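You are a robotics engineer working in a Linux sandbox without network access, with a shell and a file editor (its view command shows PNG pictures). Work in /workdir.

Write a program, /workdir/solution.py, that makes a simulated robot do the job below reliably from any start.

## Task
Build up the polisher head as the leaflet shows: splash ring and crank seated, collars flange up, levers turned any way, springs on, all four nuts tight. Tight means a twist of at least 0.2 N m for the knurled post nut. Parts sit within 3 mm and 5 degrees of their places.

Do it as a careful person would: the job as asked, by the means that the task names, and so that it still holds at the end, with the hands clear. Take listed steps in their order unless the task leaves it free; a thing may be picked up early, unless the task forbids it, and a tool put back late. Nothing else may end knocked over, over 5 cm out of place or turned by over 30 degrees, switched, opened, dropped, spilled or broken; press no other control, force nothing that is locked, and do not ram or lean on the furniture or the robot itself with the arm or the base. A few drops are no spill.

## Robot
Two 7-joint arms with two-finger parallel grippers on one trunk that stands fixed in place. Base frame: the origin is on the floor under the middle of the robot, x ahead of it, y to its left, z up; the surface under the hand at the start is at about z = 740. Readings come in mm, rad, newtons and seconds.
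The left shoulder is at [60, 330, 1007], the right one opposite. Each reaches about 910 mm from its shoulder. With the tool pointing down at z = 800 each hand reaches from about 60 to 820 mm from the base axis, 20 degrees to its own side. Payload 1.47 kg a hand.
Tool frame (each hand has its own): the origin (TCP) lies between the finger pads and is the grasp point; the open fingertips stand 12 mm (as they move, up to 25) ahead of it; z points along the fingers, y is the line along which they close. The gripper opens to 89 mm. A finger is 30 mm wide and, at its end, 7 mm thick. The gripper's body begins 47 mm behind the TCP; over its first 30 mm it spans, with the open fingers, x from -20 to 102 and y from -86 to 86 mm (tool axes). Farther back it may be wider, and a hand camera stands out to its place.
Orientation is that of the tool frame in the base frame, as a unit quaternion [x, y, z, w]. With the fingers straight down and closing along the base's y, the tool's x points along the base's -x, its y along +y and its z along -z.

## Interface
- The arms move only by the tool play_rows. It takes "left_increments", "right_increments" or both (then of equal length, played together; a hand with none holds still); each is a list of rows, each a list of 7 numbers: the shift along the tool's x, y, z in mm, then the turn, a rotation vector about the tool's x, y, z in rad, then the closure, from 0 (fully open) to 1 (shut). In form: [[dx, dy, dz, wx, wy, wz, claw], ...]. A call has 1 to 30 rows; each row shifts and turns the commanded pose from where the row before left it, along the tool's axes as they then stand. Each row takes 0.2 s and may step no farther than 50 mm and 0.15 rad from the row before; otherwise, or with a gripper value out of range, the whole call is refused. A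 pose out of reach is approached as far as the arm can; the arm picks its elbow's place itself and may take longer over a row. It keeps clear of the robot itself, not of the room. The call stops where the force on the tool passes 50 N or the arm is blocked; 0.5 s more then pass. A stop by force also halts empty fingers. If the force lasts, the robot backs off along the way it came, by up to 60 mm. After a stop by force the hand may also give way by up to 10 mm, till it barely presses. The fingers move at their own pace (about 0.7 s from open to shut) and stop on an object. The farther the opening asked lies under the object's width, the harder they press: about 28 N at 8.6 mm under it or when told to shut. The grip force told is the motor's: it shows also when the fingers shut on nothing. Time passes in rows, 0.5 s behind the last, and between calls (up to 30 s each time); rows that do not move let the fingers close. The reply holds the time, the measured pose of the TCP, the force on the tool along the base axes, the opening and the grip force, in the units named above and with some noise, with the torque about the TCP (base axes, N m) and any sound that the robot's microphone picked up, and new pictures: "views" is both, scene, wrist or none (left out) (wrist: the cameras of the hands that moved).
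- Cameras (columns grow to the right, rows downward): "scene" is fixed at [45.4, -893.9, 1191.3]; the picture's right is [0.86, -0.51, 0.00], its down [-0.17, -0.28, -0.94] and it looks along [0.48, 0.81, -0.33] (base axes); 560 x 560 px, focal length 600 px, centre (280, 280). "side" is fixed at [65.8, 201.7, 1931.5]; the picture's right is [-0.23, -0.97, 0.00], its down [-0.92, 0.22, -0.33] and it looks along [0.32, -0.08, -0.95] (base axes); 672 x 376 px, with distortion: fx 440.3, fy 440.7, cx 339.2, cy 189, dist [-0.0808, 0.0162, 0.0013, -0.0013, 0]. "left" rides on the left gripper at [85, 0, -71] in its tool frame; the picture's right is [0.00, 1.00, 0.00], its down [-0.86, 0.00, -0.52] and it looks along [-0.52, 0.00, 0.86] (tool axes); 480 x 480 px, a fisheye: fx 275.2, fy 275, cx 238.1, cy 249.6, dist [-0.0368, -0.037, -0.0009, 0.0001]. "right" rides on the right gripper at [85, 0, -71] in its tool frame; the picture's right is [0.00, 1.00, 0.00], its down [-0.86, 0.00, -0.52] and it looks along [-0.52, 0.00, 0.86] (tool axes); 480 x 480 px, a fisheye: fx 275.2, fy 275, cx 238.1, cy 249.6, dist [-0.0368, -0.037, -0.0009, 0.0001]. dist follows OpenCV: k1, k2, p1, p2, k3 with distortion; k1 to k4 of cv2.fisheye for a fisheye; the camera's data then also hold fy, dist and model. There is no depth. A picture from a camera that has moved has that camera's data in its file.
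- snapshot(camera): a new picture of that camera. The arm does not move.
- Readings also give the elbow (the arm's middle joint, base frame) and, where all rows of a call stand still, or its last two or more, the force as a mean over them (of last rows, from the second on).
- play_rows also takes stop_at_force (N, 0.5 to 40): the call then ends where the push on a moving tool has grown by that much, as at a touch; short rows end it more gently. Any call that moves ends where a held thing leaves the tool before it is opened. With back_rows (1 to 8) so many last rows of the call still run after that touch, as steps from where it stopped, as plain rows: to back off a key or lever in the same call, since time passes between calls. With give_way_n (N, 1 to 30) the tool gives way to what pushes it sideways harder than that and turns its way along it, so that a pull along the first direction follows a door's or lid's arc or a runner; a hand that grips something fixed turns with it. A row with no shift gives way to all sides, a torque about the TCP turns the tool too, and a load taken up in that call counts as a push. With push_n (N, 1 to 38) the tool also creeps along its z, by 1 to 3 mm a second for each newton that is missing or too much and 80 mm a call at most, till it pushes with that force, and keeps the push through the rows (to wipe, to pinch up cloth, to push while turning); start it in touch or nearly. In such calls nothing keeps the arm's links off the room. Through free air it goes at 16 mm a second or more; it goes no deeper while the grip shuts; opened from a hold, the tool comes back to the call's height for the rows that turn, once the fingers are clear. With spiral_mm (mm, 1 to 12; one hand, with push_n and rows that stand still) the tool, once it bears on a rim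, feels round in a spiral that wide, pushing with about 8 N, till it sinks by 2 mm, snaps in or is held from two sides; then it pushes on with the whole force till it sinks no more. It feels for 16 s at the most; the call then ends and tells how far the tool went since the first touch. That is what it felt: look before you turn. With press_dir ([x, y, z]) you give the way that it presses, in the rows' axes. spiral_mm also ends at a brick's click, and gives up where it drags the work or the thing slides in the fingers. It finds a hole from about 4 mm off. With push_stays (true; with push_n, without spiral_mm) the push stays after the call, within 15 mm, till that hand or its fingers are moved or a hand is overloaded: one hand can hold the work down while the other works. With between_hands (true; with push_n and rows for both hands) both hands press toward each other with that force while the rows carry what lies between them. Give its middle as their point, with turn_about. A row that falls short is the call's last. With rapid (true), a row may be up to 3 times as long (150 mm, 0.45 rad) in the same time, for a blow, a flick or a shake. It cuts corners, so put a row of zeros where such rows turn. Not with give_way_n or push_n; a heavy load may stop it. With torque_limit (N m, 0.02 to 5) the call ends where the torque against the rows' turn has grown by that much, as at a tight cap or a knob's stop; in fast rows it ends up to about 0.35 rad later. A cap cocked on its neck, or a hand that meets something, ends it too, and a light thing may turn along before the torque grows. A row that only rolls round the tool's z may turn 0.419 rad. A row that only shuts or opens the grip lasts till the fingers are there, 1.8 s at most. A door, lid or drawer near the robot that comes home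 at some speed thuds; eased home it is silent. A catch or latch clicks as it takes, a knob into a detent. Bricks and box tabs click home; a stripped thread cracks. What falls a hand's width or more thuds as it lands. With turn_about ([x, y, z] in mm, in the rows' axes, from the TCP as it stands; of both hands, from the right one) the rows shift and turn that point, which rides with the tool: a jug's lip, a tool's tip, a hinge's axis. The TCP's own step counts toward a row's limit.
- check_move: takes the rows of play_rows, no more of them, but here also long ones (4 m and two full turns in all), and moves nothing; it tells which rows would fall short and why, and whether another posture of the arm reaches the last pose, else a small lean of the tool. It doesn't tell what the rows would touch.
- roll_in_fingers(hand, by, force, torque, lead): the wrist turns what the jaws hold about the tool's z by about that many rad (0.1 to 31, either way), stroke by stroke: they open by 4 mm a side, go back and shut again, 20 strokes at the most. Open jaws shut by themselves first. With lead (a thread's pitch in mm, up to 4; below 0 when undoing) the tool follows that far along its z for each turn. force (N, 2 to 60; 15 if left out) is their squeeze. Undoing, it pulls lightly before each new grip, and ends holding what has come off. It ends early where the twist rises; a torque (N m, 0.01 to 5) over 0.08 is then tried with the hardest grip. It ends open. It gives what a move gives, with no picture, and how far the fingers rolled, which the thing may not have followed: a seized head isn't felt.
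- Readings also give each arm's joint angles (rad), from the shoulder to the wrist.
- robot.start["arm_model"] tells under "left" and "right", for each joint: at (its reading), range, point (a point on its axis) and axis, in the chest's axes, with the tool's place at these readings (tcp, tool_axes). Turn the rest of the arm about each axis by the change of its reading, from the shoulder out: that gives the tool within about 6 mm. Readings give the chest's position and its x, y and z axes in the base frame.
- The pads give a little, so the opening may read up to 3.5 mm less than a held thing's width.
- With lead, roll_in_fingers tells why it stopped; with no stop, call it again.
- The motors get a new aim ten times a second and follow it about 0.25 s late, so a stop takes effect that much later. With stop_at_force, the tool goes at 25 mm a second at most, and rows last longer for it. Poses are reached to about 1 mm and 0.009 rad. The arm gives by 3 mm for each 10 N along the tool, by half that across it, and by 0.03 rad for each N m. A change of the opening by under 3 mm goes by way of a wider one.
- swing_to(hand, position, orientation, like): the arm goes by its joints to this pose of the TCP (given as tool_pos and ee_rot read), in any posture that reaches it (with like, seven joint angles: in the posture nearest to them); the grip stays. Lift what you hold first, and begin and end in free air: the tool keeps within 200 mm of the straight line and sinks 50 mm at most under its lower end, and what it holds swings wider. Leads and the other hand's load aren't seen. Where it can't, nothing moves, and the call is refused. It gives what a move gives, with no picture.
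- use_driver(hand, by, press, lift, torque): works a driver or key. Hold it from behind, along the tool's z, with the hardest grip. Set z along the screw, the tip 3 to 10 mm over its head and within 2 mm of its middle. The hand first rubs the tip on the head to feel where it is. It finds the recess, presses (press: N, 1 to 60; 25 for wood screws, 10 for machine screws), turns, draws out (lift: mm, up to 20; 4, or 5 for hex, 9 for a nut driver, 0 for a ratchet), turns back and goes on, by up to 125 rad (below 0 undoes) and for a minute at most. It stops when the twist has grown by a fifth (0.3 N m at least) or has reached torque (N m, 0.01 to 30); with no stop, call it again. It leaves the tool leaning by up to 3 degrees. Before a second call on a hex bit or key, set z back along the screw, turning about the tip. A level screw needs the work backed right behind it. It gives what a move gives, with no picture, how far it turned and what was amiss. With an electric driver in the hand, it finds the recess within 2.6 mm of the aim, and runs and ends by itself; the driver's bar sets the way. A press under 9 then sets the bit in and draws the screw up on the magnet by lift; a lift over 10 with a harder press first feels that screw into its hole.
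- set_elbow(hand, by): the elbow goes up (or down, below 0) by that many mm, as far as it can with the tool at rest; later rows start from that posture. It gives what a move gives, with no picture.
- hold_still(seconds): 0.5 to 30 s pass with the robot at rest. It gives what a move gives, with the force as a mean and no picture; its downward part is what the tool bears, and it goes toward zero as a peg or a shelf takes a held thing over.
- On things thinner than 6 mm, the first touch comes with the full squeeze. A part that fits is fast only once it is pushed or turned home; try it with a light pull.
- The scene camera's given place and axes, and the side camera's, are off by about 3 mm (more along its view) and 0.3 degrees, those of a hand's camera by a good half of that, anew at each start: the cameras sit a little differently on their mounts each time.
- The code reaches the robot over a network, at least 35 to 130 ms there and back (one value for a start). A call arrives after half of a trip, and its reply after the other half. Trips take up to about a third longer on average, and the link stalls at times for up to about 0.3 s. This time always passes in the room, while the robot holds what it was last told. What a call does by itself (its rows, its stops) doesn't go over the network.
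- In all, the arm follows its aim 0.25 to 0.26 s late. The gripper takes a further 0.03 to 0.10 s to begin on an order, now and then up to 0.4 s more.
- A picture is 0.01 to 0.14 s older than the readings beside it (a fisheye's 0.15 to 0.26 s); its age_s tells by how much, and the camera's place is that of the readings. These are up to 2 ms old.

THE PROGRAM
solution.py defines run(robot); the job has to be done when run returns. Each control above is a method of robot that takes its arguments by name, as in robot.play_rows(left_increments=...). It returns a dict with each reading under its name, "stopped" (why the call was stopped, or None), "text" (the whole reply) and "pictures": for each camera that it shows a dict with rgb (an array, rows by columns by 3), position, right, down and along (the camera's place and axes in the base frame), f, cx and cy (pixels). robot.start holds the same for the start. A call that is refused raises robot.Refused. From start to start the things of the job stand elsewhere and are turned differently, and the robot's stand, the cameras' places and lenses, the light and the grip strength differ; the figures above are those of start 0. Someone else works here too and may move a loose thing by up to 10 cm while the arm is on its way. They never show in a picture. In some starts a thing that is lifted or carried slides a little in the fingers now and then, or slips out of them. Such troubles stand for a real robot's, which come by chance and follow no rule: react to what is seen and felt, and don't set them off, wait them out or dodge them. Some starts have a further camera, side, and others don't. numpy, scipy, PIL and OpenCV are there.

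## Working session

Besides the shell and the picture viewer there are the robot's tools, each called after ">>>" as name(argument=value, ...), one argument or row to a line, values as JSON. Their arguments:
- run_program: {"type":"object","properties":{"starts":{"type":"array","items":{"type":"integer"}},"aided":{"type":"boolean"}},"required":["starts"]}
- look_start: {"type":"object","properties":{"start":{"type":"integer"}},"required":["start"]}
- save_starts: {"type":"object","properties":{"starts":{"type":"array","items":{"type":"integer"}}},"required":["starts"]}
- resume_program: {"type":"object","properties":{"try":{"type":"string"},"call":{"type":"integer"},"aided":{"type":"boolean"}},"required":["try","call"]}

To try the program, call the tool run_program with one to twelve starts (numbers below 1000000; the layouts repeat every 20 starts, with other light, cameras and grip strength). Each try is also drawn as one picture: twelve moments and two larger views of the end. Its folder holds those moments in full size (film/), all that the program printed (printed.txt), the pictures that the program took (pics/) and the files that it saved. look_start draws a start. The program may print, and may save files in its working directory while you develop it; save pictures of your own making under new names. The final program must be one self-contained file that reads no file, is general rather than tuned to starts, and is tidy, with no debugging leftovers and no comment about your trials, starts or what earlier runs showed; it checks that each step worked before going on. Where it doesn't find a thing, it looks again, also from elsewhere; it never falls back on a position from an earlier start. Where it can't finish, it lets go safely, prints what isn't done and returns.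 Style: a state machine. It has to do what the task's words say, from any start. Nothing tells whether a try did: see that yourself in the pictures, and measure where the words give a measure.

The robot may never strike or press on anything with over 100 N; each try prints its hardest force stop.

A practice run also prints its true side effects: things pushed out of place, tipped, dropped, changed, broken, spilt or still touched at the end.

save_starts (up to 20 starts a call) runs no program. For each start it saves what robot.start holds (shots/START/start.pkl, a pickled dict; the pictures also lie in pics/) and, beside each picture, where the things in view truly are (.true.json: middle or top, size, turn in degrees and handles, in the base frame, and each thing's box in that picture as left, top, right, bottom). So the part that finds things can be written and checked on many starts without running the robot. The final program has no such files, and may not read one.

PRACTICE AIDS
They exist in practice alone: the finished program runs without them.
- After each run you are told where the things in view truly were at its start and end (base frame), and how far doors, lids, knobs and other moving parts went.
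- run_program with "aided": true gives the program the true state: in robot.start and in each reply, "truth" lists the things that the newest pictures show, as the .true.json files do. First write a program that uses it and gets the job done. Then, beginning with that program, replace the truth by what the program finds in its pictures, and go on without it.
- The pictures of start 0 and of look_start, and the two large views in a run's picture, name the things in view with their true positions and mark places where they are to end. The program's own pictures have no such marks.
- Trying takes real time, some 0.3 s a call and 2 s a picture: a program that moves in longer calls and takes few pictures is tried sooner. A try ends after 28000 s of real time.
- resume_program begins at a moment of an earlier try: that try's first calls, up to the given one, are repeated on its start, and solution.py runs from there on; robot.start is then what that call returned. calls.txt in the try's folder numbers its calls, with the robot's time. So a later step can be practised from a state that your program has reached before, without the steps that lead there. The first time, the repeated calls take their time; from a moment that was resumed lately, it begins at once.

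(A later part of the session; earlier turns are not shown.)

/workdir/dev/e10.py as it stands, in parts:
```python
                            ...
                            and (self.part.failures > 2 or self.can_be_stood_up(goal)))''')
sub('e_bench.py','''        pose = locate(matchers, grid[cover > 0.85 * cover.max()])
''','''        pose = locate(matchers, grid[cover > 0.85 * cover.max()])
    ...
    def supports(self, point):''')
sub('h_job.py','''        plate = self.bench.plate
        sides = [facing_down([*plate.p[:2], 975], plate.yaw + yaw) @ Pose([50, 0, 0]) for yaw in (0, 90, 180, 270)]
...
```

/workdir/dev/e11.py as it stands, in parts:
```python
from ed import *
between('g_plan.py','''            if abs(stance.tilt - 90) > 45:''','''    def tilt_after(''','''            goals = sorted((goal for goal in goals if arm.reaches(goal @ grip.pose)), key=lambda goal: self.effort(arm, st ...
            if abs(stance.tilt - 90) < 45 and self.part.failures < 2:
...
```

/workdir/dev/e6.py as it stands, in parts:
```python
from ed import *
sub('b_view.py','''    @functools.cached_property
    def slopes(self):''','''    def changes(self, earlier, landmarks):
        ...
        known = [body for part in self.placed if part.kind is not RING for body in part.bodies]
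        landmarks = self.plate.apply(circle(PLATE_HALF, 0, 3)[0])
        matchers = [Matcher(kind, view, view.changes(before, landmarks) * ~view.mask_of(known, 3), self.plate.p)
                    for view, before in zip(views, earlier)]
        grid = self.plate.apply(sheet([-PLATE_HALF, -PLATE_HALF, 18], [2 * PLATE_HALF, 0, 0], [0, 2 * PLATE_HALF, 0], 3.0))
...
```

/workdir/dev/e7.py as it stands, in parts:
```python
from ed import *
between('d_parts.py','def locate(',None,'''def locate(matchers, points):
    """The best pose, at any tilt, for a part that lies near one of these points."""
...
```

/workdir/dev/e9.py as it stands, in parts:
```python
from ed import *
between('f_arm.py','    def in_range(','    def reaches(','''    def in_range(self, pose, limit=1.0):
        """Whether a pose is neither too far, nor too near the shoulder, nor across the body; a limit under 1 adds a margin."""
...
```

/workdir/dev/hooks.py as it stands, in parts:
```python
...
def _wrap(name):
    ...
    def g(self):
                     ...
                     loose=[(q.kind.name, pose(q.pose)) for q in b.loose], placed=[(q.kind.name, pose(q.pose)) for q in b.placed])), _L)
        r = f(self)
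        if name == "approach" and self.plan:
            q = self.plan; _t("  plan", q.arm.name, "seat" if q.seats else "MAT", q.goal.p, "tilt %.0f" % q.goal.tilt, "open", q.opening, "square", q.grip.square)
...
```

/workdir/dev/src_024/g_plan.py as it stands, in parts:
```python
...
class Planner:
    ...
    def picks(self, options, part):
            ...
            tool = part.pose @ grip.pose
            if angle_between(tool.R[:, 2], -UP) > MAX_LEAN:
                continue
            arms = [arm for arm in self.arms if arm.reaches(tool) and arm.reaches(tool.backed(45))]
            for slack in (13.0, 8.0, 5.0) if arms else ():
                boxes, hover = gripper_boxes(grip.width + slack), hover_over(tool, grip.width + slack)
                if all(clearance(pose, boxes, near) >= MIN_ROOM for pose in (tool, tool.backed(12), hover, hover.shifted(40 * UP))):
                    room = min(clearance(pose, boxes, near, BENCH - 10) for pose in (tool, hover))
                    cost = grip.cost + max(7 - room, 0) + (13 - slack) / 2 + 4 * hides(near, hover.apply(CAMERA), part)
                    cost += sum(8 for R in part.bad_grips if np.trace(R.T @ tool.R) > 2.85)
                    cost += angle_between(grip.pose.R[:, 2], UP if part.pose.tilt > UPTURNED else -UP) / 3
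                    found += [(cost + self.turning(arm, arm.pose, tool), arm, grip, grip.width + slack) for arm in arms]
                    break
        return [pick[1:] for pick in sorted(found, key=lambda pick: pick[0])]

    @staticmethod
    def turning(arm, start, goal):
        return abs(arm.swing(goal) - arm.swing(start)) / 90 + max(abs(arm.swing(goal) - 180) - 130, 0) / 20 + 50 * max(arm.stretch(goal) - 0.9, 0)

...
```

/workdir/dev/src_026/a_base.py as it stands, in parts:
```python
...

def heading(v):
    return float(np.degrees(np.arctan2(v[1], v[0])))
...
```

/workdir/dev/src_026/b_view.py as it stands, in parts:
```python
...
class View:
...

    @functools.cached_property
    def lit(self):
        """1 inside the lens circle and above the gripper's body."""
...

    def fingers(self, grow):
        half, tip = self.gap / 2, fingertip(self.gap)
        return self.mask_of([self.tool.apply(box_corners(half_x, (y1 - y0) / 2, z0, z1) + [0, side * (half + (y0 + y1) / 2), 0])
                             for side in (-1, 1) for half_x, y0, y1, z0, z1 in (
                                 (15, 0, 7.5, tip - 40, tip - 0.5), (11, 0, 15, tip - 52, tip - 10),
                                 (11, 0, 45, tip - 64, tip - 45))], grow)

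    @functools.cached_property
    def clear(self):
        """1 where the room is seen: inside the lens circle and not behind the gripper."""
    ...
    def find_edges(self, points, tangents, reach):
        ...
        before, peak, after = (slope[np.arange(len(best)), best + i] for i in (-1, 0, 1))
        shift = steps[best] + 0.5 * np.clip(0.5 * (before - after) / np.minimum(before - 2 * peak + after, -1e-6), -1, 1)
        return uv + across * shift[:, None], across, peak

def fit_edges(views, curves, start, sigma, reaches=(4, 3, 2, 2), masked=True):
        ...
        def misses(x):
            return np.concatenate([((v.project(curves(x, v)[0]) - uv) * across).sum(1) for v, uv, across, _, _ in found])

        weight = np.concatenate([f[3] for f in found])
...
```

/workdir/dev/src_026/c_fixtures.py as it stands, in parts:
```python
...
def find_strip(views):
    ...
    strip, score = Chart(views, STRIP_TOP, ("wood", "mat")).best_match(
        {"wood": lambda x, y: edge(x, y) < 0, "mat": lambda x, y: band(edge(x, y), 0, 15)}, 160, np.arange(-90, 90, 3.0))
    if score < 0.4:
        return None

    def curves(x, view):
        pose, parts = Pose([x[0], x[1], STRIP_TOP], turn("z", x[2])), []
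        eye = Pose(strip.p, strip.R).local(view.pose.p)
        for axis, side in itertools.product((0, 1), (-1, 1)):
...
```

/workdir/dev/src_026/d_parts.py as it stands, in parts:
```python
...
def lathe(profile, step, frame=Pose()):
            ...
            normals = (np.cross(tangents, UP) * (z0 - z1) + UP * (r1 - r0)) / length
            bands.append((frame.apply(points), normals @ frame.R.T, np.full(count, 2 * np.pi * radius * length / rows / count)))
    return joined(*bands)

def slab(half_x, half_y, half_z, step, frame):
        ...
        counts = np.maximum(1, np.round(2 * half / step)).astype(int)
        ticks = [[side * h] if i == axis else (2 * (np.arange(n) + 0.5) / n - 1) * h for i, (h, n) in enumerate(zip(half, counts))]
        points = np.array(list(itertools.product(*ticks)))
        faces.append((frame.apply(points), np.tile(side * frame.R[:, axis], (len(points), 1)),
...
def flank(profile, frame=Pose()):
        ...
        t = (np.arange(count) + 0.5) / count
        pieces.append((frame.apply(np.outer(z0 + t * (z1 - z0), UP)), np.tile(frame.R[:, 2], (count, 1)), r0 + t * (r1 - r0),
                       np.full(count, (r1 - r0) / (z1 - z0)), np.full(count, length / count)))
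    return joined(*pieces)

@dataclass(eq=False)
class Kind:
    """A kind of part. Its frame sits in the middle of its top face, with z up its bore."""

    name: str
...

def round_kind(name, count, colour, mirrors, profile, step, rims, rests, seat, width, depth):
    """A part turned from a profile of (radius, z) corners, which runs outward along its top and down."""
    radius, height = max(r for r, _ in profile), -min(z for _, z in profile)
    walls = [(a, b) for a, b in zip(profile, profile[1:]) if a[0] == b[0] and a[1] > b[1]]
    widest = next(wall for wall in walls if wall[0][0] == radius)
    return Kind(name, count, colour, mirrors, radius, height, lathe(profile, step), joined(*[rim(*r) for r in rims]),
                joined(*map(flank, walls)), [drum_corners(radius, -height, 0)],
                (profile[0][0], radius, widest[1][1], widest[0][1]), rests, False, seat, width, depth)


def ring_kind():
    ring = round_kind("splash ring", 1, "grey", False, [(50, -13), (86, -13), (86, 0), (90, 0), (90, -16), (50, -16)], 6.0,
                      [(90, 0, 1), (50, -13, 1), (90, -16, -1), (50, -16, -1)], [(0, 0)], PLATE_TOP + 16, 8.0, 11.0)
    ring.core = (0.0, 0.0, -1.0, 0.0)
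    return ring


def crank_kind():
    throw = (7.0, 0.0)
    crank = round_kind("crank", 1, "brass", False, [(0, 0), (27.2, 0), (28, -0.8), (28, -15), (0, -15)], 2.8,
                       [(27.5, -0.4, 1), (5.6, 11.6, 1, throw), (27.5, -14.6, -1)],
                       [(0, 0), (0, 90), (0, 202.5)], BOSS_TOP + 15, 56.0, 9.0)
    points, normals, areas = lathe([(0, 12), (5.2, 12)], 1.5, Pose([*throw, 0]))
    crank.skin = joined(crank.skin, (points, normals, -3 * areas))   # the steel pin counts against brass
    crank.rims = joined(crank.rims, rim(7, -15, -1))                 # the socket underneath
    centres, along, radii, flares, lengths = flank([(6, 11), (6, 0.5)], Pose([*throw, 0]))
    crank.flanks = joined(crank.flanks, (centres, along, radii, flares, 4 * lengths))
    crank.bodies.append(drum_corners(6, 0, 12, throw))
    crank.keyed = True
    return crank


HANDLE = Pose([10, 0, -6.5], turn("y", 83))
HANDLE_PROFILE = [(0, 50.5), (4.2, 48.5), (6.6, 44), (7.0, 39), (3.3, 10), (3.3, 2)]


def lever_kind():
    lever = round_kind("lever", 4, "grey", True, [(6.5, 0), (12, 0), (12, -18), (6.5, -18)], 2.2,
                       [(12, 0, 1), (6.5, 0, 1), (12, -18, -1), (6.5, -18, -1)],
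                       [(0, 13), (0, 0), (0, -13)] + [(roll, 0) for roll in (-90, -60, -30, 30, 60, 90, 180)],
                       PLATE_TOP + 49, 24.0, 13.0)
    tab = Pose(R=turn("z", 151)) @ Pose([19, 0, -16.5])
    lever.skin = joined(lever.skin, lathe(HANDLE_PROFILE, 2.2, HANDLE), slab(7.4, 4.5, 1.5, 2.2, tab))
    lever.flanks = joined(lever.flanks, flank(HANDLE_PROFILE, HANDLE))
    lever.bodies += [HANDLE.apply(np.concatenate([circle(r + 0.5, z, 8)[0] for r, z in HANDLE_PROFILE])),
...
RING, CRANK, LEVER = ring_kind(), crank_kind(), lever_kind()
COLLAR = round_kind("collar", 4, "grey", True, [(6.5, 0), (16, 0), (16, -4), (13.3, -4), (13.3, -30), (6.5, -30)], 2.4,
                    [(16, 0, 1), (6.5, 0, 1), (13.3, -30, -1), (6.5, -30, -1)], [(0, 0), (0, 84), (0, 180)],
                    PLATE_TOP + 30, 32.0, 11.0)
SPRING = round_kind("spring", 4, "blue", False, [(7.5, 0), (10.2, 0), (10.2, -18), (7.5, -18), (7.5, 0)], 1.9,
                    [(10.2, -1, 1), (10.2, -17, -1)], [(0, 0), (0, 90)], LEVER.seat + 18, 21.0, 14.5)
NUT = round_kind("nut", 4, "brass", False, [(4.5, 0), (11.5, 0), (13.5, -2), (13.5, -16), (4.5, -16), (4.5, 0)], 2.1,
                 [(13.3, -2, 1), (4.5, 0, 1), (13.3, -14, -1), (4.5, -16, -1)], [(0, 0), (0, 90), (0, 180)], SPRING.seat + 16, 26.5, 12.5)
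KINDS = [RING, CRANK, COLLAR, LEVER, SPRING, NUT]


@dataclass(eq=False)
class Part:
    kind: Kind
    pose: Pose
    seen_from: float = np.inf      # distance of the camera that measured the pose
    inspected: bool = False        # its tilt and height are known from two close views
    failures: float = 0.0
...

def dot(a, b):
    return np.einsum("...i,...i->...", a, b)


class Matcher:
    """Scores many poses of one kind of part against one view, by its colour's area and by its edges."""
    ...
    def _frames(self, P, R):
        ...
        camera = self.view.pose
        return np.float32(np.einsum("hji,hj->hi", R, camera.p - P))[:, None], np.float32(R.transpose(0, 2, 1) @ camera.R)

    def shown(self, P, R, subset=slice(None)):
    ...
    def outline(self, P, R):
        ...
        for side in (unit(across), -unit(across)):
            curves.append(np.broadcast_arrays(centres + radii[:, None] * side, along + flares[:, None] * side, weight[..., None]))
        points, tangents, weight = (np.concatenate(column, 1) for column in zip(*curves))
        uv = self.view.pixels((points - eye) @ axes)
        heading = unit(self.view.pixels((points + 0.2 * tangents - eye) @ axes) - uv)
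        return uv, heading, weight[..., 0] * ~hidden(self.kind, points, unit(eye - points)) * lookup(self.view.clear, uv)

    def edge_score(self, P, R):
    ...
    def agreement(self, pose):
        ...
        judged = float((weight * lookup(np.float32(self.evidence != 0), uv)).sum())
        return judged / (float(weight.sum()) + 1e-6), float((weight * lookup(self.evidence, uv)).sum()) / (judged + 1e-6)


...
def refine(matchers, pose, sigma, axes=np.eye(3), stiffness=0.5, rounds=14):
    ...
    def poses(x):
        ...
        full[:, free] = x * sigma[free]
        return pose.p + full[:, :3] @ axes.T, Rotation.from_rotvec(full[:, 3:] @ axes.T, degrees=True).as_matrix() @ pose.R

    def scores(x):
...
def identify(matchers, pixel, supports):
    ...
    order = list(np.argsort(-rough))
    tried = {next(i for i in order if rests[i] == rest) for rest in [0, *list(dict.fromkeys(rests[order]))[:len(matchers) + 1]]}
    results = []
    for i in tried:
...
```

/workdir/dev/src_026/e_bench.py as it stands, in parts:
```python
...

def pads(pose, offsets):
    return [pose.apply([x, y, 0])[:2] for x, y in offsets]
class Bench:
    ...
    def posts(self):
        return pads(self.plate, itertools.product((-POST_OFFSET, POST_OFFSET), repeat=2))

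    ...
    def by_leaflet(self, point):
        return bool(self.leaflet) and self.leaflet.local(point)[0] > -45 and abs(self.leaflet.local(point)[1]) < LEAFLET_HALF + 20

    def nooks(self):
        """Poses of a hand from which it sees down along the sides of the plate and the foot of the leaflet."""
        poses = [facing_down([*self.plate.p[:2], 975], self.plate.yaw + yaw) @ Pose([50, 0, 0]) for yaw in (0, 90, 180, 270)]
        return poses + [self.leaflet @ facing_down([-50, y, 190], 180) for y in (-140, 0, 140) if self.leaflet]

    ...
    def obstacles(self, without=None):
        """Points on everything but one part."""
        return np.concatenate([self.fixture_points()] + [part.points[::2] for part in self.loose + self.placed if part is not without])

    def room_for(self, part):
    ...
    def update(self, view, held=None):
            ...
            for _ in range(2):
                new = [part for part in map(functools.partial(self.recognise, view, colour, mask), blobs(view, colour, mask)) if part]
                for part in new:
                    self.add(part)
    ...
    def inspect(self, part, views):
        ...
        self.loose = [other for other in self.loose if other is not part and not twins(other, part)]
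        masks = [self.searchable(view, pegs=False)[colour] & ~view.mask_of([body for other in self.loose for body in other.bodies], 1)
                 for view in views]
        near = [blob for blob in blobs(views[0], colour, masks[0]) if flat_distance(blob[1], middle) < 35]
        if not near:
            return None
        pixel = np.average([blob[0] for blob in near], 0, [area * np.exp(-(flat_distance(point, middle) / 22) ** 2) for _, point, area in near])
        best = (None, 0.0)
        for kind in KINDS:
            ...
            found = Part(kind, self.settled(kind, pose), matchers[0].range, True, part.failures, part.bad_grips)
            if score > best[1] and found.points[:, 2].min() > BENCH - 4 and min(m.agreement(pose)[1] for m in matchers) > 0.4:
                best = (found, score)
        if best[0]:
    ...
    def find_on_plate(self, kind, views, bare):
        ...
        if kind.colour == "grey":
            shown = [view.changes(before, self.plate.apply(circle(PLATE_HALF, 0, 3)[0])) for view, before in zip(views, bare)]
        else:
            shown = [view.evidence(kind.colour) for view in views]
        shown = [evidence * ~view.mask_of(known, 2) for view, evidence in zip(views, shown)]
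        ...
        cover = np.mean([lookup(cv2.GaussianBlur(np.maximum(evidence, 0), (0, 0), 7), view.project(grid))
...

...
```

```bash
cd /workdir; cat > dev/tidy1.py <<'E'
import sys; sys.path.insert(0,'/workdir/dev')
from ed import *
f='b_view.py'
between(f,'    def fingers(self, grow):','    @functools.cached_property\n    def clear','''    def fingers(self, grow):
        """The pixels that the fingers cover."""
        half, tip = self.gap / 2, fingertip(self.gap)
        pieces = (15, 7.5, tip - 40, tip - 0.5), (11, 15, tip - 52, tip - 10), (11, 45, tip - 64, tip - 45)
        bodies = [box_corners(half_x, thickness / 2, z0, z1) + [0, side * (half + thickness / 2), 0]
                  for side in (-1, 1) for half_x, thickness, z0, z1 in pieces]
        return self.mask_of(map(self.tool.apply, bodies), grow)

''')
sub(f,'''        shift = steps[best] + 0.5 * np.clip(0.5 * (before - after) / np.minimum(before - 2 * peak + after, -1e-6), -1, 1)
''','''        bend = np.minimum(before - 2 * peak + after, -1e-6)
        shift = steps[best] + 0.5 * np.clip(0.5 * (before - after) / bend, -1, 1)
''')
sub(f,'''            return np.concatenate([((v.project(curves(x, v)[0]) - uv) * across).sum(1) for v, uv, across, _, _ in found])
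''','''            return np.concatenate([dot(view.project(curves(x, view)[0]) - uv, across)
                                   for view, uv, across, _, _ in found])
''')
sub('d_parts.py','''def dot(a, b):
    return np.einsum("...i,...i->...", a, b)


''','')
sub('a_base.py','''def heading(v):''','''def dot(a, b):
    return np.einsum("...i,...i->...", a, b)


def heading(v):''')
f='c_fixtures.py'
sub(f,'''        {"wood": lambda x, y: edge(x, y) < 0, "mat": lambda x, y: band(edge(x, y), 0, 15)}, 160, np.arange(-90, 90, 3.0))
''','''        {"wood": lambda x, y: edge(x, y) < 0, "mat": lambda x, y: band(edge(x, y), 0, 15)},
        160, np.arange(-90, 90, 3.0))
''')
sub(f,'eye = Pose(strip.p, strip.R).local(view.pose.p)','eye = strip.local(view.pose.p)')
f='d_parts.py'
sub(f,'''            bands.append((frame.apply(points), normals @ frame.R.T, np.full(count, 2 * np.pi * radius * length / rows / count)))
''','''            areas = np.full(count, 2 * np.pi * radius * length / rows / count)
            bands.append((frame.apply(points), normals @ frame.R.T, areas))
''')
sub(f,'''        ticks = [[side * h] if i == axis else (2 * (np.arange(n) + 0.5) / n - 1) * h for i, (h, n) in enumerate(zip(half, counts))]
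''','''        ticks = [(2 * (np.arange(count) + 0.5) / count - 1) * reach for reach, count in zip(half, counts)]
        ticks[axis] = [side * half[axis]]
''')
sub(f,'''        pieces.append((frame.apply(np.outer(z0 + t * (z1 - z0), UP)), np.tile(frame.R[:, 2], (count, 1)), r0 + t * (r1 - r0),
''','''        centres = frame.apply(np.outer(z0 + t * (z1 - z0), UP))
        pieces.append((centres, np.tile(frame.R[:, 2], (count, 1)), r0 + t * (r1 - r0),
''')
between(f,'def round_kind(','HANDLE = Pose(','''def round_kind(name, count, colour, mirrors, profile, step, rims, rests, seat, width, depth):
    """A part turned from a profile of (radius, z) corners, which runs outward along its top and down."""
    radius, height = max(r for r, _ in profile), -min(z for _, z in profile)
    walls = [(a, b) for a, b in zip(profile, profile[1:]) if a[0] == b[0] and a[1] > b[1]]
    (_, top), (_, bottom) = next(wall for wall in walls if wall[0][0] == radius)
    return Kind(name, count, colour, mirrors, radius, height,
                skin=lathe(profile, step), rims=joined(*itertools.starmap(rim, rims)), flanks=joined(*map(flank, walls)),
                bodies=[drum_corners(radius, -height, 0)], core=(profile[0][0], radius, bottom, top),
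                rests=rests, keyed=False, seat=seat, width=width, depth=depth)


def ring_kind():
    ring = round_kind(
        "splash ring", count=1, colour="grey", mirrors=False,
        profile=[(50, -13), (86, -13), (86, 0), (90, 0), (90, -16), (50, -16)], step=6.0,
        rims=[(90, 0, 1), (50, -13, 1), (90, -16, -1), (50, -16, -1)],
        rests=[(0, 0)], seat=PLATE_TOP + 16, width=8.0, depth=11.0)
    ring.core = (0.0, 0.0, -1.0, 0.0)
    return ring


def crank_kind():
    throw = (7.0, 0.0)
    crank = round_kind(
        "crank", count=1, colour="brass", mirrors=False,
        profile=[(0, 0), (27.2, 0), (28, -0.8), (28, -15), (0, -15)], step=2.8,
        rims=[(27.5, -0.4, 1), (5.6, 11.6, 1, throw), (27.5, -14.6, -1)],
        rests=[(0, 0), (0, 90), (0, 202.5)], seat=BOSS_TOP + 15, width=56.0, depth=9.0)
    points, normals, areas = lathe([(0, 12), (5.2, 12)], 1.5, Pose([*throw, 0]))
    crank.skin = joined(crank.skin, (points, normals, -3 * areas))   # the steel pin counts against brass
    crank.rims = joined(crank.rims, rim(7, -15, -1))                 # the socket underneath
    centres, along, radii, flares, lengths = flank([(6, 11), (6, 0.5)], Pose([*throw, 0]))
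    crank.flanks = joined(crank.flanks, (centres, along, radii, flares, 4 * lengths))
    crank.bodies.append(drum_corners(6, 0, 12, throw))
    crank.keyed = True
    return crank


''')
between(f,'    lever = round_kind("lever"','    tab = Pose(','''    lever = round_kind(
        "lever", count=4, colour="grey", mirrors=True,
        profile=[(6.5, 0), (12, 0), (12, -18), (6.5, -18)], step=2.2,
        rims=[(12, 0, 1), (6.5, 0, 1), (12, -18, -1), (6.5, -18, -1)],
        rests=[(0, 13), (0, 0), (0, -13)] + [(roll, 0) for roll in (-90, -60, -30, 30, 60, 90, 180)],
        seat=PLATE_TOP + 49, width=24.0, depth=13.0)
''')
between(f,'COLLAR = round_kind(','KINDS = [','''COLLAR = round_kind(
    "collar", count=4, colour="grey", mirrors=True,
    profile=[(6.5, 0), (16, 0), (16, -4), (13.3, -4), (13.3, -30), (6.5, -30)], step=2.4,
    rims=[(16, 0, 1), (6.5, 0, 1), (13.3, -30, -1), (6.5, -30, -1)],
    rests=[(0, 0), (0, 84), (0, 180)], seat=PLATE_TOP + 30, width=32.0, depth=11.0)
SPRING = round_kind(
    "spring", count=4, colour="blue", mirrors=False,
    profile=[(7.5, 0), (10.2, 0), (10.2, -18), (7.5, -18), (7.5, 0)], step=1.9,
    rims=[(10.2, -1, 1), (10.2, -17, -1)],
    rests=[(0, 0), (0, 90)], seat=LEVER.seat + 18, width=21.0, depth=14.5)
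NUT = round_kind(
    "nut", count=4, colour="brass", mirrors=False,
    profile=[(4.5, 0), (11.5, 0), (13.5, -2), (13.5, -16), (4.5, -16), (4.5, 0)], step=2.1,
    rims=[(13.3, -2, 1), (4.5, 0, 1), (13.3, -14, -1), (4.5, -16, -1)],
    rests=[(0, 0), (0, 90), (0, 180)], seat=SPRING.seat + 16, width=26.5, depth=12.5)
''')
sub(f,'KINDS = [RING, CRANK, COLLAR, LEVER, SPRING, NUT]\n','KINDS = [RING, CRANK, COLLAR, LEVER, SPRING, NUT]   # in the leaflet\'s order\n')
sub(f,'''        return np.float32(np.einsum("hji,hj->hi", R, camera.p - P))[:, None], np.float32(R.transpose(0, 2, 1) @ camera.R)
''','''        eye = np.einsum("hji,hj->hi", R, camera.p - P)[:, None]
        return np.float32(eye), np.float32(R.transpose(0, 2, 1) @ camera.R)
''')
sub(f,'''            curves.append(np.broadcast_arrays(centres + radii[:, None] * side, along + flares[:, None] * side, weight[..., None]))
''','''            points, tangents = centres + radii[:, None] * side, along + flares[:, None] * side
            curves.append(np.broadcast_arrays(points, tangents, weight[..., None]))
''')
sub(f,'''        heading = unit(self.view.pixels((points + 0.2 * tangents - eye) @ axes) - uv)
        return uv, heading, weight[..., 0] * ~hidden(self.kind, points, unit(eye - points)) * lookup(self.view.clear, uv)
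''','''        directions = unit(self.view.pixels((points + 0.2 * tangents - eye) @ axes) - uv)
        visible = ~hidden(self.kind, points, unit(eye - points)) * lookup(self.view.clear, uv)
        return uv, directions, weight[..., 0] * visible
''')
sub(f,'''        return judged / (float(weight.sum()) + 1e-6), float((weight * lookup(self.evidence, uv)).sum()) / (judged + 1e-6)
''','''        found = float((weight * lookup(self.evidence, uv)).sum())
        return judged / (float(weight.sum()) + 1e-6), found / (judged + 1e-6)
''')
sub(f,'''        return pose.p + full[:, :3] @ axes.T, Rotation.from_rotvec(full[:, 3:] @ axes.T, degrees=True).as_matrix() @ pose.R
''','''        turns = Rotation.from_rotvec(full[:, 3:] @ axes.T, degrees=True).as_matrix()
        return pose.p + full[:, :3] @ axes.T, turns @ pose.R
''')
sub(f,'''    tried = {next(i for i in order if rests[i] == rest) for rest in [0, *list(dict.fromkeys(rests[order]))[:len(matchers) + 1]]}
''','''    likely_rests = list(dict.fromkeys(rests[order]))[:len(matchers) + 1]
    tried = {next(i for i in order if rests[i] == rest) for rest in [0, *likely_rests]}
''')
f='e_bench.py'
sub(f,'''        return bool(self.leaflet) and self.leaflet.local(point)[0] > -45 and abs(self.leaflet.local(point)[1]) < LEAFLET_HALF + 20
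''','''        if self.leaflet is None:
            return False
        behind, aside, _ = self.leaflet.local(point)
        return behind > -45 and abs(aside) < LEAFLET_HALF + 20
''')
sub(f,'''        poses = [facing_down([*self.plate.p[:2], 975], self.plate.yaw + yaw) @ Pose([50, 0, 0]) for yaw in (0, 90, 180, 270)]
''','''        poses = [self.plate @ facing_down([0, 0, 190], yaw) @ Pose([50, 0, 0]) for yaw in (0, 90, 180, 270)]
''')
sub(f,'''        return np.concatenate([self.fixture_points()] + [part.points[::2] for part in self.loose + self.placed if part is not without])
''','''        parts = [part.points[::2] for part in self.loose + self.placed if part is not without]
        return np.concatenate([self.fixture_points(), *parts])
''')
sub(f,'''                new = [part for part in map(functools.partial(self.recognise, view, colour, mask), blobs(view, colour, mask)) if part]
''','''                new = [part for blob in blobs(view, colour, mask) if (part := self.recognise(view, colour, mask, blob))]
''')
sub(f,'''        masks = [self.searchable(view, pegs=False)[colour] & ~view.mask_of([body for other in self.loose for body in other.bodies], 1)
                 for view in views]
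''','''        others = [body for other in self.loose for body in other.bodies]
        masks = [self.searchable(view, pegs=False)[colour] & ~view.mask_of(others, 1) for view in views]
''')
sub(f,'''        pixel = np.average([blob[0] for blob in near], 0, [area * np.exp(-(flat_distance(point, middle) / 22) ** 2) for _, point, area in near])
''','''        weights = [area * np.exp(-(flat_distance(point, middle) / 22) ** 2) for _, point, area in near]
        pixel = np.average([blob[0] for blob in near], 0, weights)
''')
sub(f,'''            if score > best[1] and found.points[:, 2].min() > BENCH - 4 and min(m.agreement(pose)[1] for m in matchers) > 0.4:
''','''            agreement = min(matcher.agreement(pose)[1] for matcher in matchers)
            if score > best[1] and agreement > 0.4 and found.points[:, 2].min() > BENCH - 4:
''')
sub(f,'''            shown = [view.changes(before, self.plate.apply(circle(PLATE_HALF, 0, 3)[0])) for view, before in zip(views, bare)]
''','''            landmarks = self.plate.apply(circle(PLATE_HALF, 0, 3)[0])
            shown = [view.changes(before, landmarks) for view, before in zip(views, bare)]
''')
sub(f,'''        grid = self.plate.apply(sheet([-PLATE_HALF, -PLATE_HALF, 17], [2 * PLATE_HALF, 0, 0], [0, 2 * PLATE_HALF, 0], 3.0))
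''','''        side = 2 * PLATE_HALF
        grid = self.plate.apply(sheet([-PLATE_HALF, -PLATE_HALF, 17], [side, 0, 0], [0, side, 0], 3.0))
''')
sub(f,'''    return a.kind.colour == b.kind.colour and flat_distance(a.points.mean(0), b.points.mean(0)) < 0.6 * (a.kind.radius + b.kind.radius)
''','''    apart = flat_distance(a.points.mean(0), b.points.mean(0))
    return a.kind.colour == b.kind.colour and apart < 0.6 * (a.kind.radius + b.kind.radius)
''')
sub(f,'def pads(pose, offsets):','def places_on(pose, offsets):'); sub(f,'return pads(','return places_on(',0)
f='f_arm.py'
sub(f,'''        self.shoulder = np.add(start["chest position"], start["arm_model"][name]["point"][0] @ np.array(start["chest axes"]))
''','''        chest = Pose(start["chest position"], np.transpose(start["chest axes"]))
        self.shoulder = chest.apply(start["arm_model"][name]["point"][0])
''')
sub(f,'''"""Whether a pose is neither too far, nor too near the shoulder, nor across the body; a limit under 1 adds a margin."""''',
 '''"""Whether a pose is not too far, too near the shoulder or across the body; a limit under 1 adds a margin."""''')
sub(f,'''        return next(filter(self.in_range, (pose.shifted(by * inward) for by in sorted(range(-200, 200, 4), key=abs))), pose)
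''','''        shifted = (pose.shifted(by * inward) for by in sorted(range(-200, 200, 4), key=abs))
        return next(filter(self.in_range, shifted), pose)
''')
sub(f,'''            return self.name + " hand would fall short" not in self.robot.check_move(**{self.name + "_increments": rows})
        except self.robot.Refused:
            return False
''','''            reply = self.robot.check_move(**{self.name + "_increments": rows})
        except self.robot.Refused:
            return False
        return self.name + " hand would fall short" not in reply
''')
sub(f,'''"""Brings the elbow back over the line from the shoulder to the wrist; the tool may lean toward the other arm."""''',
 '''"""Brings the elbow back over the line from the shoulder to the wrist; the tool may lean inward."""''')
sub(f,'''        like = np.array([-self.side * bearing, -0.2, 0.0, 2.3, 0.7 * lean, 1.3 + 0.5 * lean, np.radians(self.swing(pose) - 180) - lean])
''','''        wrist = np.radians(self.swing(pose) - 180) - lean
        like = np.array([-self.side * bearing, -0.2, 0.0, 2.3, 0.7 * lean, 1.3 + 0.5 * lean, wrist])
''')
sub(f,'''            stopped = self.reply["stopped"] or next((line for line in self.reply["text"].splitlines() if "out of reach" in line), None)
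            if stopped:
                return stopped
''','''            if self.reply["stopped"]:
                return self.reply["stopped"]
            if "out of reach" in self.reply["text"]:
                return "out of reach"
''')
between(f,'    for x, y0, y1, z0, z1 in ((15, half,','        boxes += [((-x','''    for x, y0, y1, z0, z1 in ((15, half, half + 7.5, tip - 42, tip),
                              (9.5, half, half + 14.2, tip - 52, tip - 11),
                              (18, half + 3, half + 36, -90, tip - 44),
                              (20, half + 3, knuckle_y + 5, -90, knuckle_z + 12)):
''')
f='g_plan.py'
between(f,'    above = fingertip(kind.width) - kind.depth','def pinches(','''    above, yaws = fingertip(kind.width) - kind.depth, range(0, 360, 15)
    if kind is RING:
        return [Grip(Pose(R=turn("z", yaw)) @ Pose([0, y, above], DOWN), kind.width, True)
                for yaw in yaws for y in (-RING_WALL, RING_WALL)]
    if kind is LEVER:
        return [Grip(facing_down([0, 0, above + higher], yaw + askew), kind.width, True, abs(askew) / 10 + higher)
                for yaw in (0, 180) for askew in (0, -20, 20) for higher in (0, 4)]
    # The crank's turn is seen best when its pin lies in line with the camera.
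    return [Grip(facing_down([0, 0, above], yaw), kind.width, True, 6 * kind.keyed * abs(np.sin(np.radians(yaw))))
            for yaw in yaws]


''')
between(f,'LOOSE_TOP = BENCH + 36','\n\n@dataclass\nclass Grip','''LOOSE_TOP = BENCH + 36           # no loose part reaches higher, wherever it is moved
MIN_ROOM = 1.0                   # between the gripper and anything but the part
MAX_LEAN = 56.0                  # of the tool from straight down
UPTURNED = 135.0                 # a part that is tilted more is turned over between the hands
MAX_CHECKS = 10                  # of moves with the robot, in one search
RING_WALL = 86.3                 # the radius at which the fingers close on the ring's wall
MEETING = (420.0, 0.0, 1000.0)   # where one hand gives a part to the other
CAMERA = (85.0, 0.0, -71.0)      # in the tool's frame
''')
sub(f,'''"""Grips from above in which the fingers meet the part at one pinch only; those along a direction in its frame first."""''',
 '''"""Grips from above that meet the part at one pinch only; those nearest to a direction in its frame first."""''')
sub(f,'''        fresh = (pick for pick in picks if not any(arm is pick[0] and alike(R, pick[1].pose.R) for arm, R in self.failed))
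        return next(filter(None, (method(*pick) for pick in fresh if self.checks < MAX_CHECKS)), None)
''','''        for arm, grip, opening in picks:
            if self.checks >= MAX_CHECKS:
                break
            if not any(other is arm and alike(R, grip.pose.R) for other, R in self.failed):
                if plan := method(arm, grip, opening):
                    return plan
        return None
''')
sub(f,'''    def search(self, picks, method):
''','''    def search(self, picks, method):
        """The first plan that the method makes of a pick; picks like one that has failed are skipped."""
''')
between(f,'''            if angle_between(tool.R[:, 2], -UP) > MAX_LEAN or clearance(''','    def picks(self','''            if angle_between(tool.R[:, 2], -UP) > MAX_LEAN:
                continue
            if clearance(tool, gripper_boxes(grip.width + 5), near, floor) < MIN_ROOM:
                continue
            arms = [arm for arm in self.arms if arm.reaches(tool) and arm.reaches(tool.backed(45))]
            for slack in (13.0, 8.0, 5.0) if arms else ():
                opening = grip.width + slack
                boxes, hover = gripper_boxes(opening), hover_over(tool, opening)
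                way_in = hover.shifted(40 * UP), hover, tool.backed(12), tool
                if all(clearance(pose, boxes, near, floor) >= MIN_ROOM for pose in reversed(way_in)):
                    room = min(clearance(pose, boxes, near, BENCH - 10) for pose in (tool, hover))
                    cost = grip.cost + max(7 - room, 0) + (13 - slack) / 2 + 4 * hides(near, hover.apply(CAMERA), part)
                    cost += sum(8 for R in part.bad_grips if alike(R, tool.R))
                    yield from ((cost + self.effort(arm, arm.pose, tool), arm, grip, opening) for arm in arms)
                    break

''')
sub(f,'''                way_in = hover.shifted(40 * UP), hover, tool.backed(12), tool
                if all(clearance(pose, boxes, near, floor) >= MIN_ROOM for pose in reversed(way_in)):''','''                way_out = tool, tool.backed(12), hover, hover.shifted(40 * UP)
                if all(clearance(pose, boxes, near, floor) >= MIN_ROOM for pose in way_out):''')
sub(f,'''            if arm.reaches(there) and arm.reaches(over) and all(
                    clearance(pose, boxes, self.obstacles) >= MIN_ROOM for pose in (there, over, there.shifted(15 * UP))):
''','''            rooms = (clearance(pose, boxes, self.obstacles) for pose in (there, over, there.shifted(15 * UP)))
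            if arm.reaches(there) and arm.reaches(over) and all(room >= MIN_ROOM for room in rooms):
''')
sub(f,'''    def first_workable(self, arm, grip, opening, goals, seats):
''','''    def first_workable(self, arm, grip, opening, goals, seats):
        """A plan for the first goal with room for the gripper, if the robot confirms the move."""
''')
between(f,'        fingers = grip.pose.apply(np.concatenate(','        goals = [Pose(MEETING','''        layers = np.outer((-1, 1), grip.width / 2 + np.array([0, 7, 14])).flat
        fingers = grip.pose.apply(np.concatenate(
            [sheet([-15, y, fingertip(grip.width)], [30, 0, 0], [0, 0, -40], 4.0) for y in layers]))
        takes = [take for take in self.takes
                 if clearance(take.pose, gripper_boxes(take.width + 10), fingers, floor=-1000.0) > 5]
''')
sub(f,'''            return max(abs(arm.swing(goal @ grip.pose) - 210), abs(other.swing(goal @ take.pose) - 210)) + 20 * take.cost
''','''            swings = arm.swing(goal @ grip.pose), other.swing(goal @ take.pose)
            return max(abs(swing - 210) for swing in swings) + 20 * take.cost
''')
sub(f,'''        return [grip for grip in pinch_grips(Part(self.part.kind, Pose())) if grip.cost < 5 and self.tilt_after(grip) < 45]
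''','''        grips = pinch_grips(Part(self.part.kind, Pose()))
        return [grip for grip in grips if grip.cost < 5 and self.tilt_after(grip) < 45]
''')
sub(f,'''            yield from sorted(goals, key=lambda goal: self.effort(arm, start, goal @ grip.pose) + self.awkwardness(goal, grip))
''','''            goals.sort(key=lambda goal: self.effort(arm, start, goal @ grip.pose) + self.awkwardness(goal, grip))
            yield from goals
''')
sub(f,'''            goals = sorted((goal for goal in goals if arm.reaches(goal @ grip.pose)), key=lambda goal: self.effort(arm, start, goal @ grip.pose))
''','''            goals = sorted((goal for goal in goals if arm.reaches(goal @ grip.pose)),
                           key=lambda goal: self.effort(arm, start, goal @ grip.pose))
''')
sub(f,'''"""Whether the part, laid on its side at this pose, can be stood up with the next grip, which leans toward its top."""''',
 '''"""Whether the part, laid on its side at this pose, can be stood up with a grip that leans toward its top."""''')
sub(f,'''        helpers = [arm for arm in self.arms if any(serves(arm, seat, 0.93) for seat in seats)]
''','''        helpers = [arm for arm in self.arms if any(serves(arm, seat, 0.93) for seat in seats)] or self.arms
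''')
sub(f,'''        costs = np.linalg.norm(spots - self.part.pose.p, axis=1) / 6 - np.minimum(spare, 50) + 60 * (spots[:, 0] > self.bench.plate.p[0] + 100)
''','''        behind = spots[:, 0] > self.bench.plate.p[0] + 100
        costs = np.linalg.norm(spots - self.part.pose.p, axis=1) / 6 - np.minimum(spare, 50) + 60 * behind
''')
sub(f,'''            if all(flat_distance(spot, other) > 40 for other in chosen) and any(serves(arm, Pose(spot), 0.95) for arm in helpers or self.arms):
''','''            apart = all(flat_distance(spot, other) > 40 for other in chosen)
            if apart and any(serves(arm, Pose(spot), 0.95) for arm in helpers):
''')
sub(f,'''"""The pose, over a spot, in which the part is let go: as near to standing as the hand can get it. None if too far."""''',
 '''"""The pose, over a spot, in which the part is let go: as near to standing as the hand can get it, or None."""''')
f='h_job.py'
sub(f,'''        boxes = np.concatenate([gripper_boxes(arm.gap), gripper_boxes(arm.OPEN * (1 - arm.claw) if self.held is None else arm.gap)])
        if self.held:
            points = self.held.apply(self.part.kind.skin[0])
            boxes = np.concatenate([boxes, [[points.min(0), points.max(0)]]])
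''','''        if self.held:
            points = self.held.apply(self.part.kind.skin[0])
            boxes = np.concatenate([gripper_boxes(arm.gap), [[points.min(0), points.max(0)]]])
        else:
            boxes = np.concatenate([gripper_boxes(arm.gap), gripper_boxes(arm.OPEN * (1 - arm.claw))])
''')
sub(f,'''            route = [arm.within_reach(pose.at_height(height)) if height > pose.p[2] else pose for pose in (arm.pose, goal)]
            up, over = route
            if detour:
                halfway = (up.p + over.p) / 2
                route.insert(1, arm.swung([min(halfway[0], self.bench.plate.p[0]), *halfway[1:]], (arm.swing(up) + arm.swing(over)) / 2))
''','''            up, over = route = [arm.within_reach(pose.at_height(height)) if height > pose.p[2] else pose
                                for pose in (arm.pose, goal)]
            if detour:
                halfway = np.minimum((up.p + over.p) / 2, [self.bench.plate.p[0], np.inf, np.inf])
                route.insert(1, arm.swung(halfway, (arm.swing(up) + arm.swing(over)) / 2))
''')
sub(f,'''            shares = [sum(serves(a, seat) for a in self.arms) for seat in seats if any(serves(arm, seat) for arm in arms)]
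            return (part.failures, len(arms) + min(shares) if shares else 9, flat_distance(part.pose.p, self.arm.pose.p))
''','''            shares = [sum(serves(arm, seat) for arm in self.arms)
                      for seat in seats if any(serves(arm, seat) for arm in arms)]
            return part.failures, len(arms) + min(shares) if shares else 9, flat_distance(part.pose.p, self.arm.pose.p)
''')
sub(f,'''        arm = min(self.arms, key=lambda arm: arm.stretch(facing_down(middle, 0)) - 0.15 * (arm is self.arm and serves(arm, part.pose)))
''','''        at_hand = self.arm if serves(self.arm, part.pose) else None
        arm = min(self.arms, key=lambda arm: arm.stretch(facing_down(middle, 0)) - 0.15 * (arm is at_hand))
''')
sub(f,'''        views = [self.look_from(arm, pose) for pose in sorted(poses, key=lambda pose: flat_distance(pose.p, arm.pose.p))]
''','''        poses.sort(key=lambda pose: flat_distance(pose.p, arm.pose.p))
        views = [self.look_from(arm, pose) for pose in poses]
''')
sub(f,'''        if np.linalg.norm(now.p - tool.p) > 8 or clearance(now, gripper_boxes(plan.opening), self.bench.obstacles(part)) < 0.3:
''','''        room = clearance(now, gripper_boxes(plan.opening), self.bench.obstacles(part))
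        if np.linalg.norm(now.p - tool.p) > 8 or room < 0.3:
''')
sub(f,'''        self.bench.update(arm.move(next((pose for pose in lookouts if arm.can_follow([pose])), arm.parking()), look=True))
''','''        lookout = next((pose for pose in lookouts if arm.can_follow([pose])), arm.parking())
        self.bench.update(arm.move(lookout, look=True))
''')
E
python dev/tidy1.py && sh dev/build.sh && python dev/lint.py && awk 'length>120{print FILENAME":"FNR": "$0}' src/*.py; python - <<'E'
import sys;sys.path.insert(0,'/workdir/dev')
from off import *
C,B=hlog(26,115)
for c in C:
    if c['name']=='check_move' and any('short' in k for k in c['reply']): print({k:(v if k!='text' else v[:300]) for k,v in c['reply'].items()}); break
for c in C:
    if c['name']=='check_move': print(c['reply']); break
E
```

```text
unused local explain mask 913
unused local explain mask 914
2134 lines; 1 over 120 max 121
src/d_parts.py:80:                 skin=lathe(profile, step), rims=joined(*itertools.starmap(rim, rims)), flanks=joined(*map(flank, walls)),
{'stopped': None, 'text': 'every row is in reach', 'every row is in reach': '', 'pictures': {}}
```

```bash
cd /workdir; python - <<'E'
import sys;sys.path.insert(0,'/workdir/dev')
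from off import *
import collections,re
K=collections.Counter()
for d in sorted(glob.glob('/workdir/runs/02[3456]_*')):
    n,s=re.findall(r'(\d+)_start(\d+)',d)[0]
    try: C,B=hlog(int(n),int(s))
    except Exception as e: continue
    for c in C:
        if c['name']=='check_move':
            ks=tuple(re.sub(r'[-\d.]+','#',k)[:60] for k in c['reply'] if k not in('stopped','text','pictures'))
            if not K[ks]: print(c['reply']['text'][:400].replace('\n',' | '))
            K[ks]+=1
for k,v in K.items(): print(v,k)
E
```

```text
every row is in reach
left hand would fall short: row 5 (row 5: the arm would meet the other arm; short by 21.0 mm and 0.0 rad; another posture of the arm reaches the last pose)
right hand would fall short: row 9, 10 (row 9: joint 1 at its end (1 is at the shoulder); short by 38.0 mm and 0.384 rad; another posture of the arm reaches the last pose)
every row is in reach
930 ('every row is in reach', 'truth')
408 ('left hand would fall short', 'truth')
2 ('right hand would fall short', 'truth')
280 ('every row is in reach',)
```

>>> save_starts(
  starts=[115,119,109,103],
)

```text
shots/115: start.pkl, pics/000_scene.true.json, pics/000_right.true.json, pics/000_left.true.json, pics/000_side.true.json
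shots/119: start.pkl, pics/000_scene.true.json, pics/000_right.true.json, pics/000_left.true.json, pics/000_side.true.json
shots/109: start.pkl, pics/000_scene.true.json, pics/000_right.true.json, pics/000_left.true.json, pics/000_side.true.json
shots/103: start.pkl, pics/000_scene.true.json, pics/000_right.true.json, pics/000_left.true.json, pics/000_side.true.json
```

```bash
cd /workdir; cat > dev/tidy2.py <<'E'
import sys; sys.path.insert(0,'/workdir/dev')
from ed import *
sub('f_arm.py','hand would fall short" not in reply\n','hand would fall short" not in reply["text"]\n')
sub('d_parts.py','''                skin=lathe(profile, step), rims=joined(*itertools.starmap(rim, rims)), flanks=joined(*map(flank, walls)),
                bodies=[drum_corners(radius, -height, 0)], core=(profile[0][0], radius, bottom, top),
                rests=rests, keyed=False, seat=seat, width=width, depth=depth)''','''                skin=lathe(profile, step), rims=joined(*itertools.starmap(rim, rims)),
                flanks=joined(*map(flank, walls)), bodies=[drum_corners(radius, -height, 0)],
                core=(profile[0][0], radius, bottom, top), rests=rests, keyed=False,
                seat=seat, width=width, depth=depth)''')
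sub('a_base.py','from scipy.spatial import ConvexHull, cKDTree','from scipy.spatial import ConvexHull, QhullError, cKDTree')
f='h_job.py'
sub(f,'''            except (Trouble, self.robot.Refused) as trouble:
                print(f"{state.__name__}: {trouble}")''','''            except (Trouble, self.robot.Refused, ValueError, QhullError) as trouble:
                print(f"{state.__name__}: {trouble}")''')
between(f,'    def inspect(self):','        self.part = self.bench.inspect(','''    def stereo_poses(self, arm, part):
        """Two poses side by side from which a hand's camera has a free view of a part."""
        middle, fixtures, obstacles = part.points.mean(0), self.bench.fixture_points(), self.bench.obstacles()

        def pair(inward, height, swing):
            pose = arm.swung([*middle[:2], height], swing).shifted(inward * unit((arm.shoulder - middle) * [1, 1, 0]))
            return [arm.within_reach(pose @ Pose([0, y, 0])) for y in (-60, 60)]

        def free(pose):
            return (arm.reaches(pose) and clearance(pose, gripper_boxes(arm.OPEN), obstacles) > 15
                    and not hides(fixtures, pose.apply(CAMERA), part))

        best = 180 if self.bench.by_leaflet(middle) else arm.swing(arm.pose)   # steel does not show against the paper
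        swings = sorted(range(30, 331, 30), key=lambda swing: abs(swing - best))
        options = itertools.starmap(pair, itertools.product((0, 50, 100), (905, 950, 1000), swings))
        poses = next((poses for poses in options if all(map(free, poses))), pair(100, 1000, 30))
        return sorted(poses, key=lambda pose: flat_distance(pose.p, arm.pose.p))

    def inspect(self):
        """Two views from side by side tell how a part lies."""
        part = self.part
        over, at_hand = facing_down(part.points.mean(0), 0), self.arm if serves(self.arm, part.pose) else None
        arm = min(self.arms, key=lambda arm: arm.stretch(over) - 0.15 * (arm is at_hand))
        self.use(arm)
        views = [self.look_from(arm, pose) for pose in self.stereo_poses(arm, part)]
''')
E
python dev/tidy2.py && sh dev/build.sh && python dev/lint.py
cat > dev/replay.py <<'E'
"""replay.py RUN START: feeds the logged replies to main.py and compares the calls"""
import sys;sys.path.insert(0,'/workdir/dev')
from off import *
n,s=int(sys.argv[1]),int(sys.argv[2]); C,B=hlog(n,s)
class Stop(BaseException): pass
class R:
    class Refused(Exception): pass
    start=start(s); i=0; worst=0
    def __getattr__(r,name):
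        def call(**k):
            c=C[R.i]
            if name=='swing_to' and c['name']!=name: raise R.Refused('x')
            R.i+=1
            if c['name']!=name or set(k)!=set(c['args']): print('DIFF at',c['n'],c['state'],name,c['name']); raise Stop
            for a,v in k.items():
                if isinstance(v,(list,float)):
                    if np.shape(v)!=np.shape(c['args'][a]): print('SHAPE at',c['n'],c['state'],a); raise Stop
                    d=np.abs(np.subtract(v,c['args'][a])).max(); R.worst=max(R.worst,d)
                    if d>0.05: print('value',c['n'],c['state'],a,d)
            d=dict(c['reply']); d['pictures']={h:dict(p,rgb=cv2.imdecode(p['rgb'],1)) for h,p in d['pictures'].items()}
            return d
        return call
try: run(R())
except Stop: pass
print(s,'replayed',R.i,'of',len(C),'worst',R.worst)
E
ls shots/115; nproc
```

```text
unused local explain mask 914
unused local explain mask 915
2139 lines; 0 over 120 max 120
pics
start.pkl
2
```

```bash
cd /workdir; export OMP_NUM_THREADS=1; (timeout 550 python dev/replay.py 26 115 2>&1 | grep -v "is in place" | tail -15) & (timeout 550 python dev/replay.py 26 119 2>&1 | grep -v "is in place"| tail -15); wait; tail -1 runs/026_start115/trace.txt
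```

```text
a collar is not where it was
carry: the right hand did not get to its aim: stopped in row 13 (right hand): the held thing left the tool; the commanded pose is now the measured one
pull_nut: the nut is upside down
the polisher head is built up
115 replayed 583 of 583 worst 0
carry: the left hand did not get to its aim: stopped in row 8 (left hand): the held thing left the tool; the commanded pose is now the measured one
a splash ring is not where it was
a splash ring is not where it was
carry: the left hand did not get to its aim: stopped in row 9 (left hand): the held thing left the tool; the commanded pose is now the measured one
carry: the right hand did not get to its aim: stopped in row 14 (right hand): the held thing left the tool; the commanded pose is now the measured one
the polisher head is built up
119 replayed 609 of 609 worst 0
real 2093 cpu 61 mem 214
```

```bash
cd /workdir; python - <<'E'
p='/workdir/dev/hooks.py'; s=open(p).read()
s=s.replace('''        r = f(self)
''','''        try: r = f(self)
        except (ValueError, QhullError): _t("  !! EXC", _tb.format_exc()); raise
''')
open(p,'w').write(s)
E
sh dev/build.sh; rm -rf dev/src_027; cp -r src dev/src_027; df -h /workdir | tail -1; du -sh runs
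```

```text
/dev/vda        252G  6.4G   75G   8% /
4.9G	runs
```

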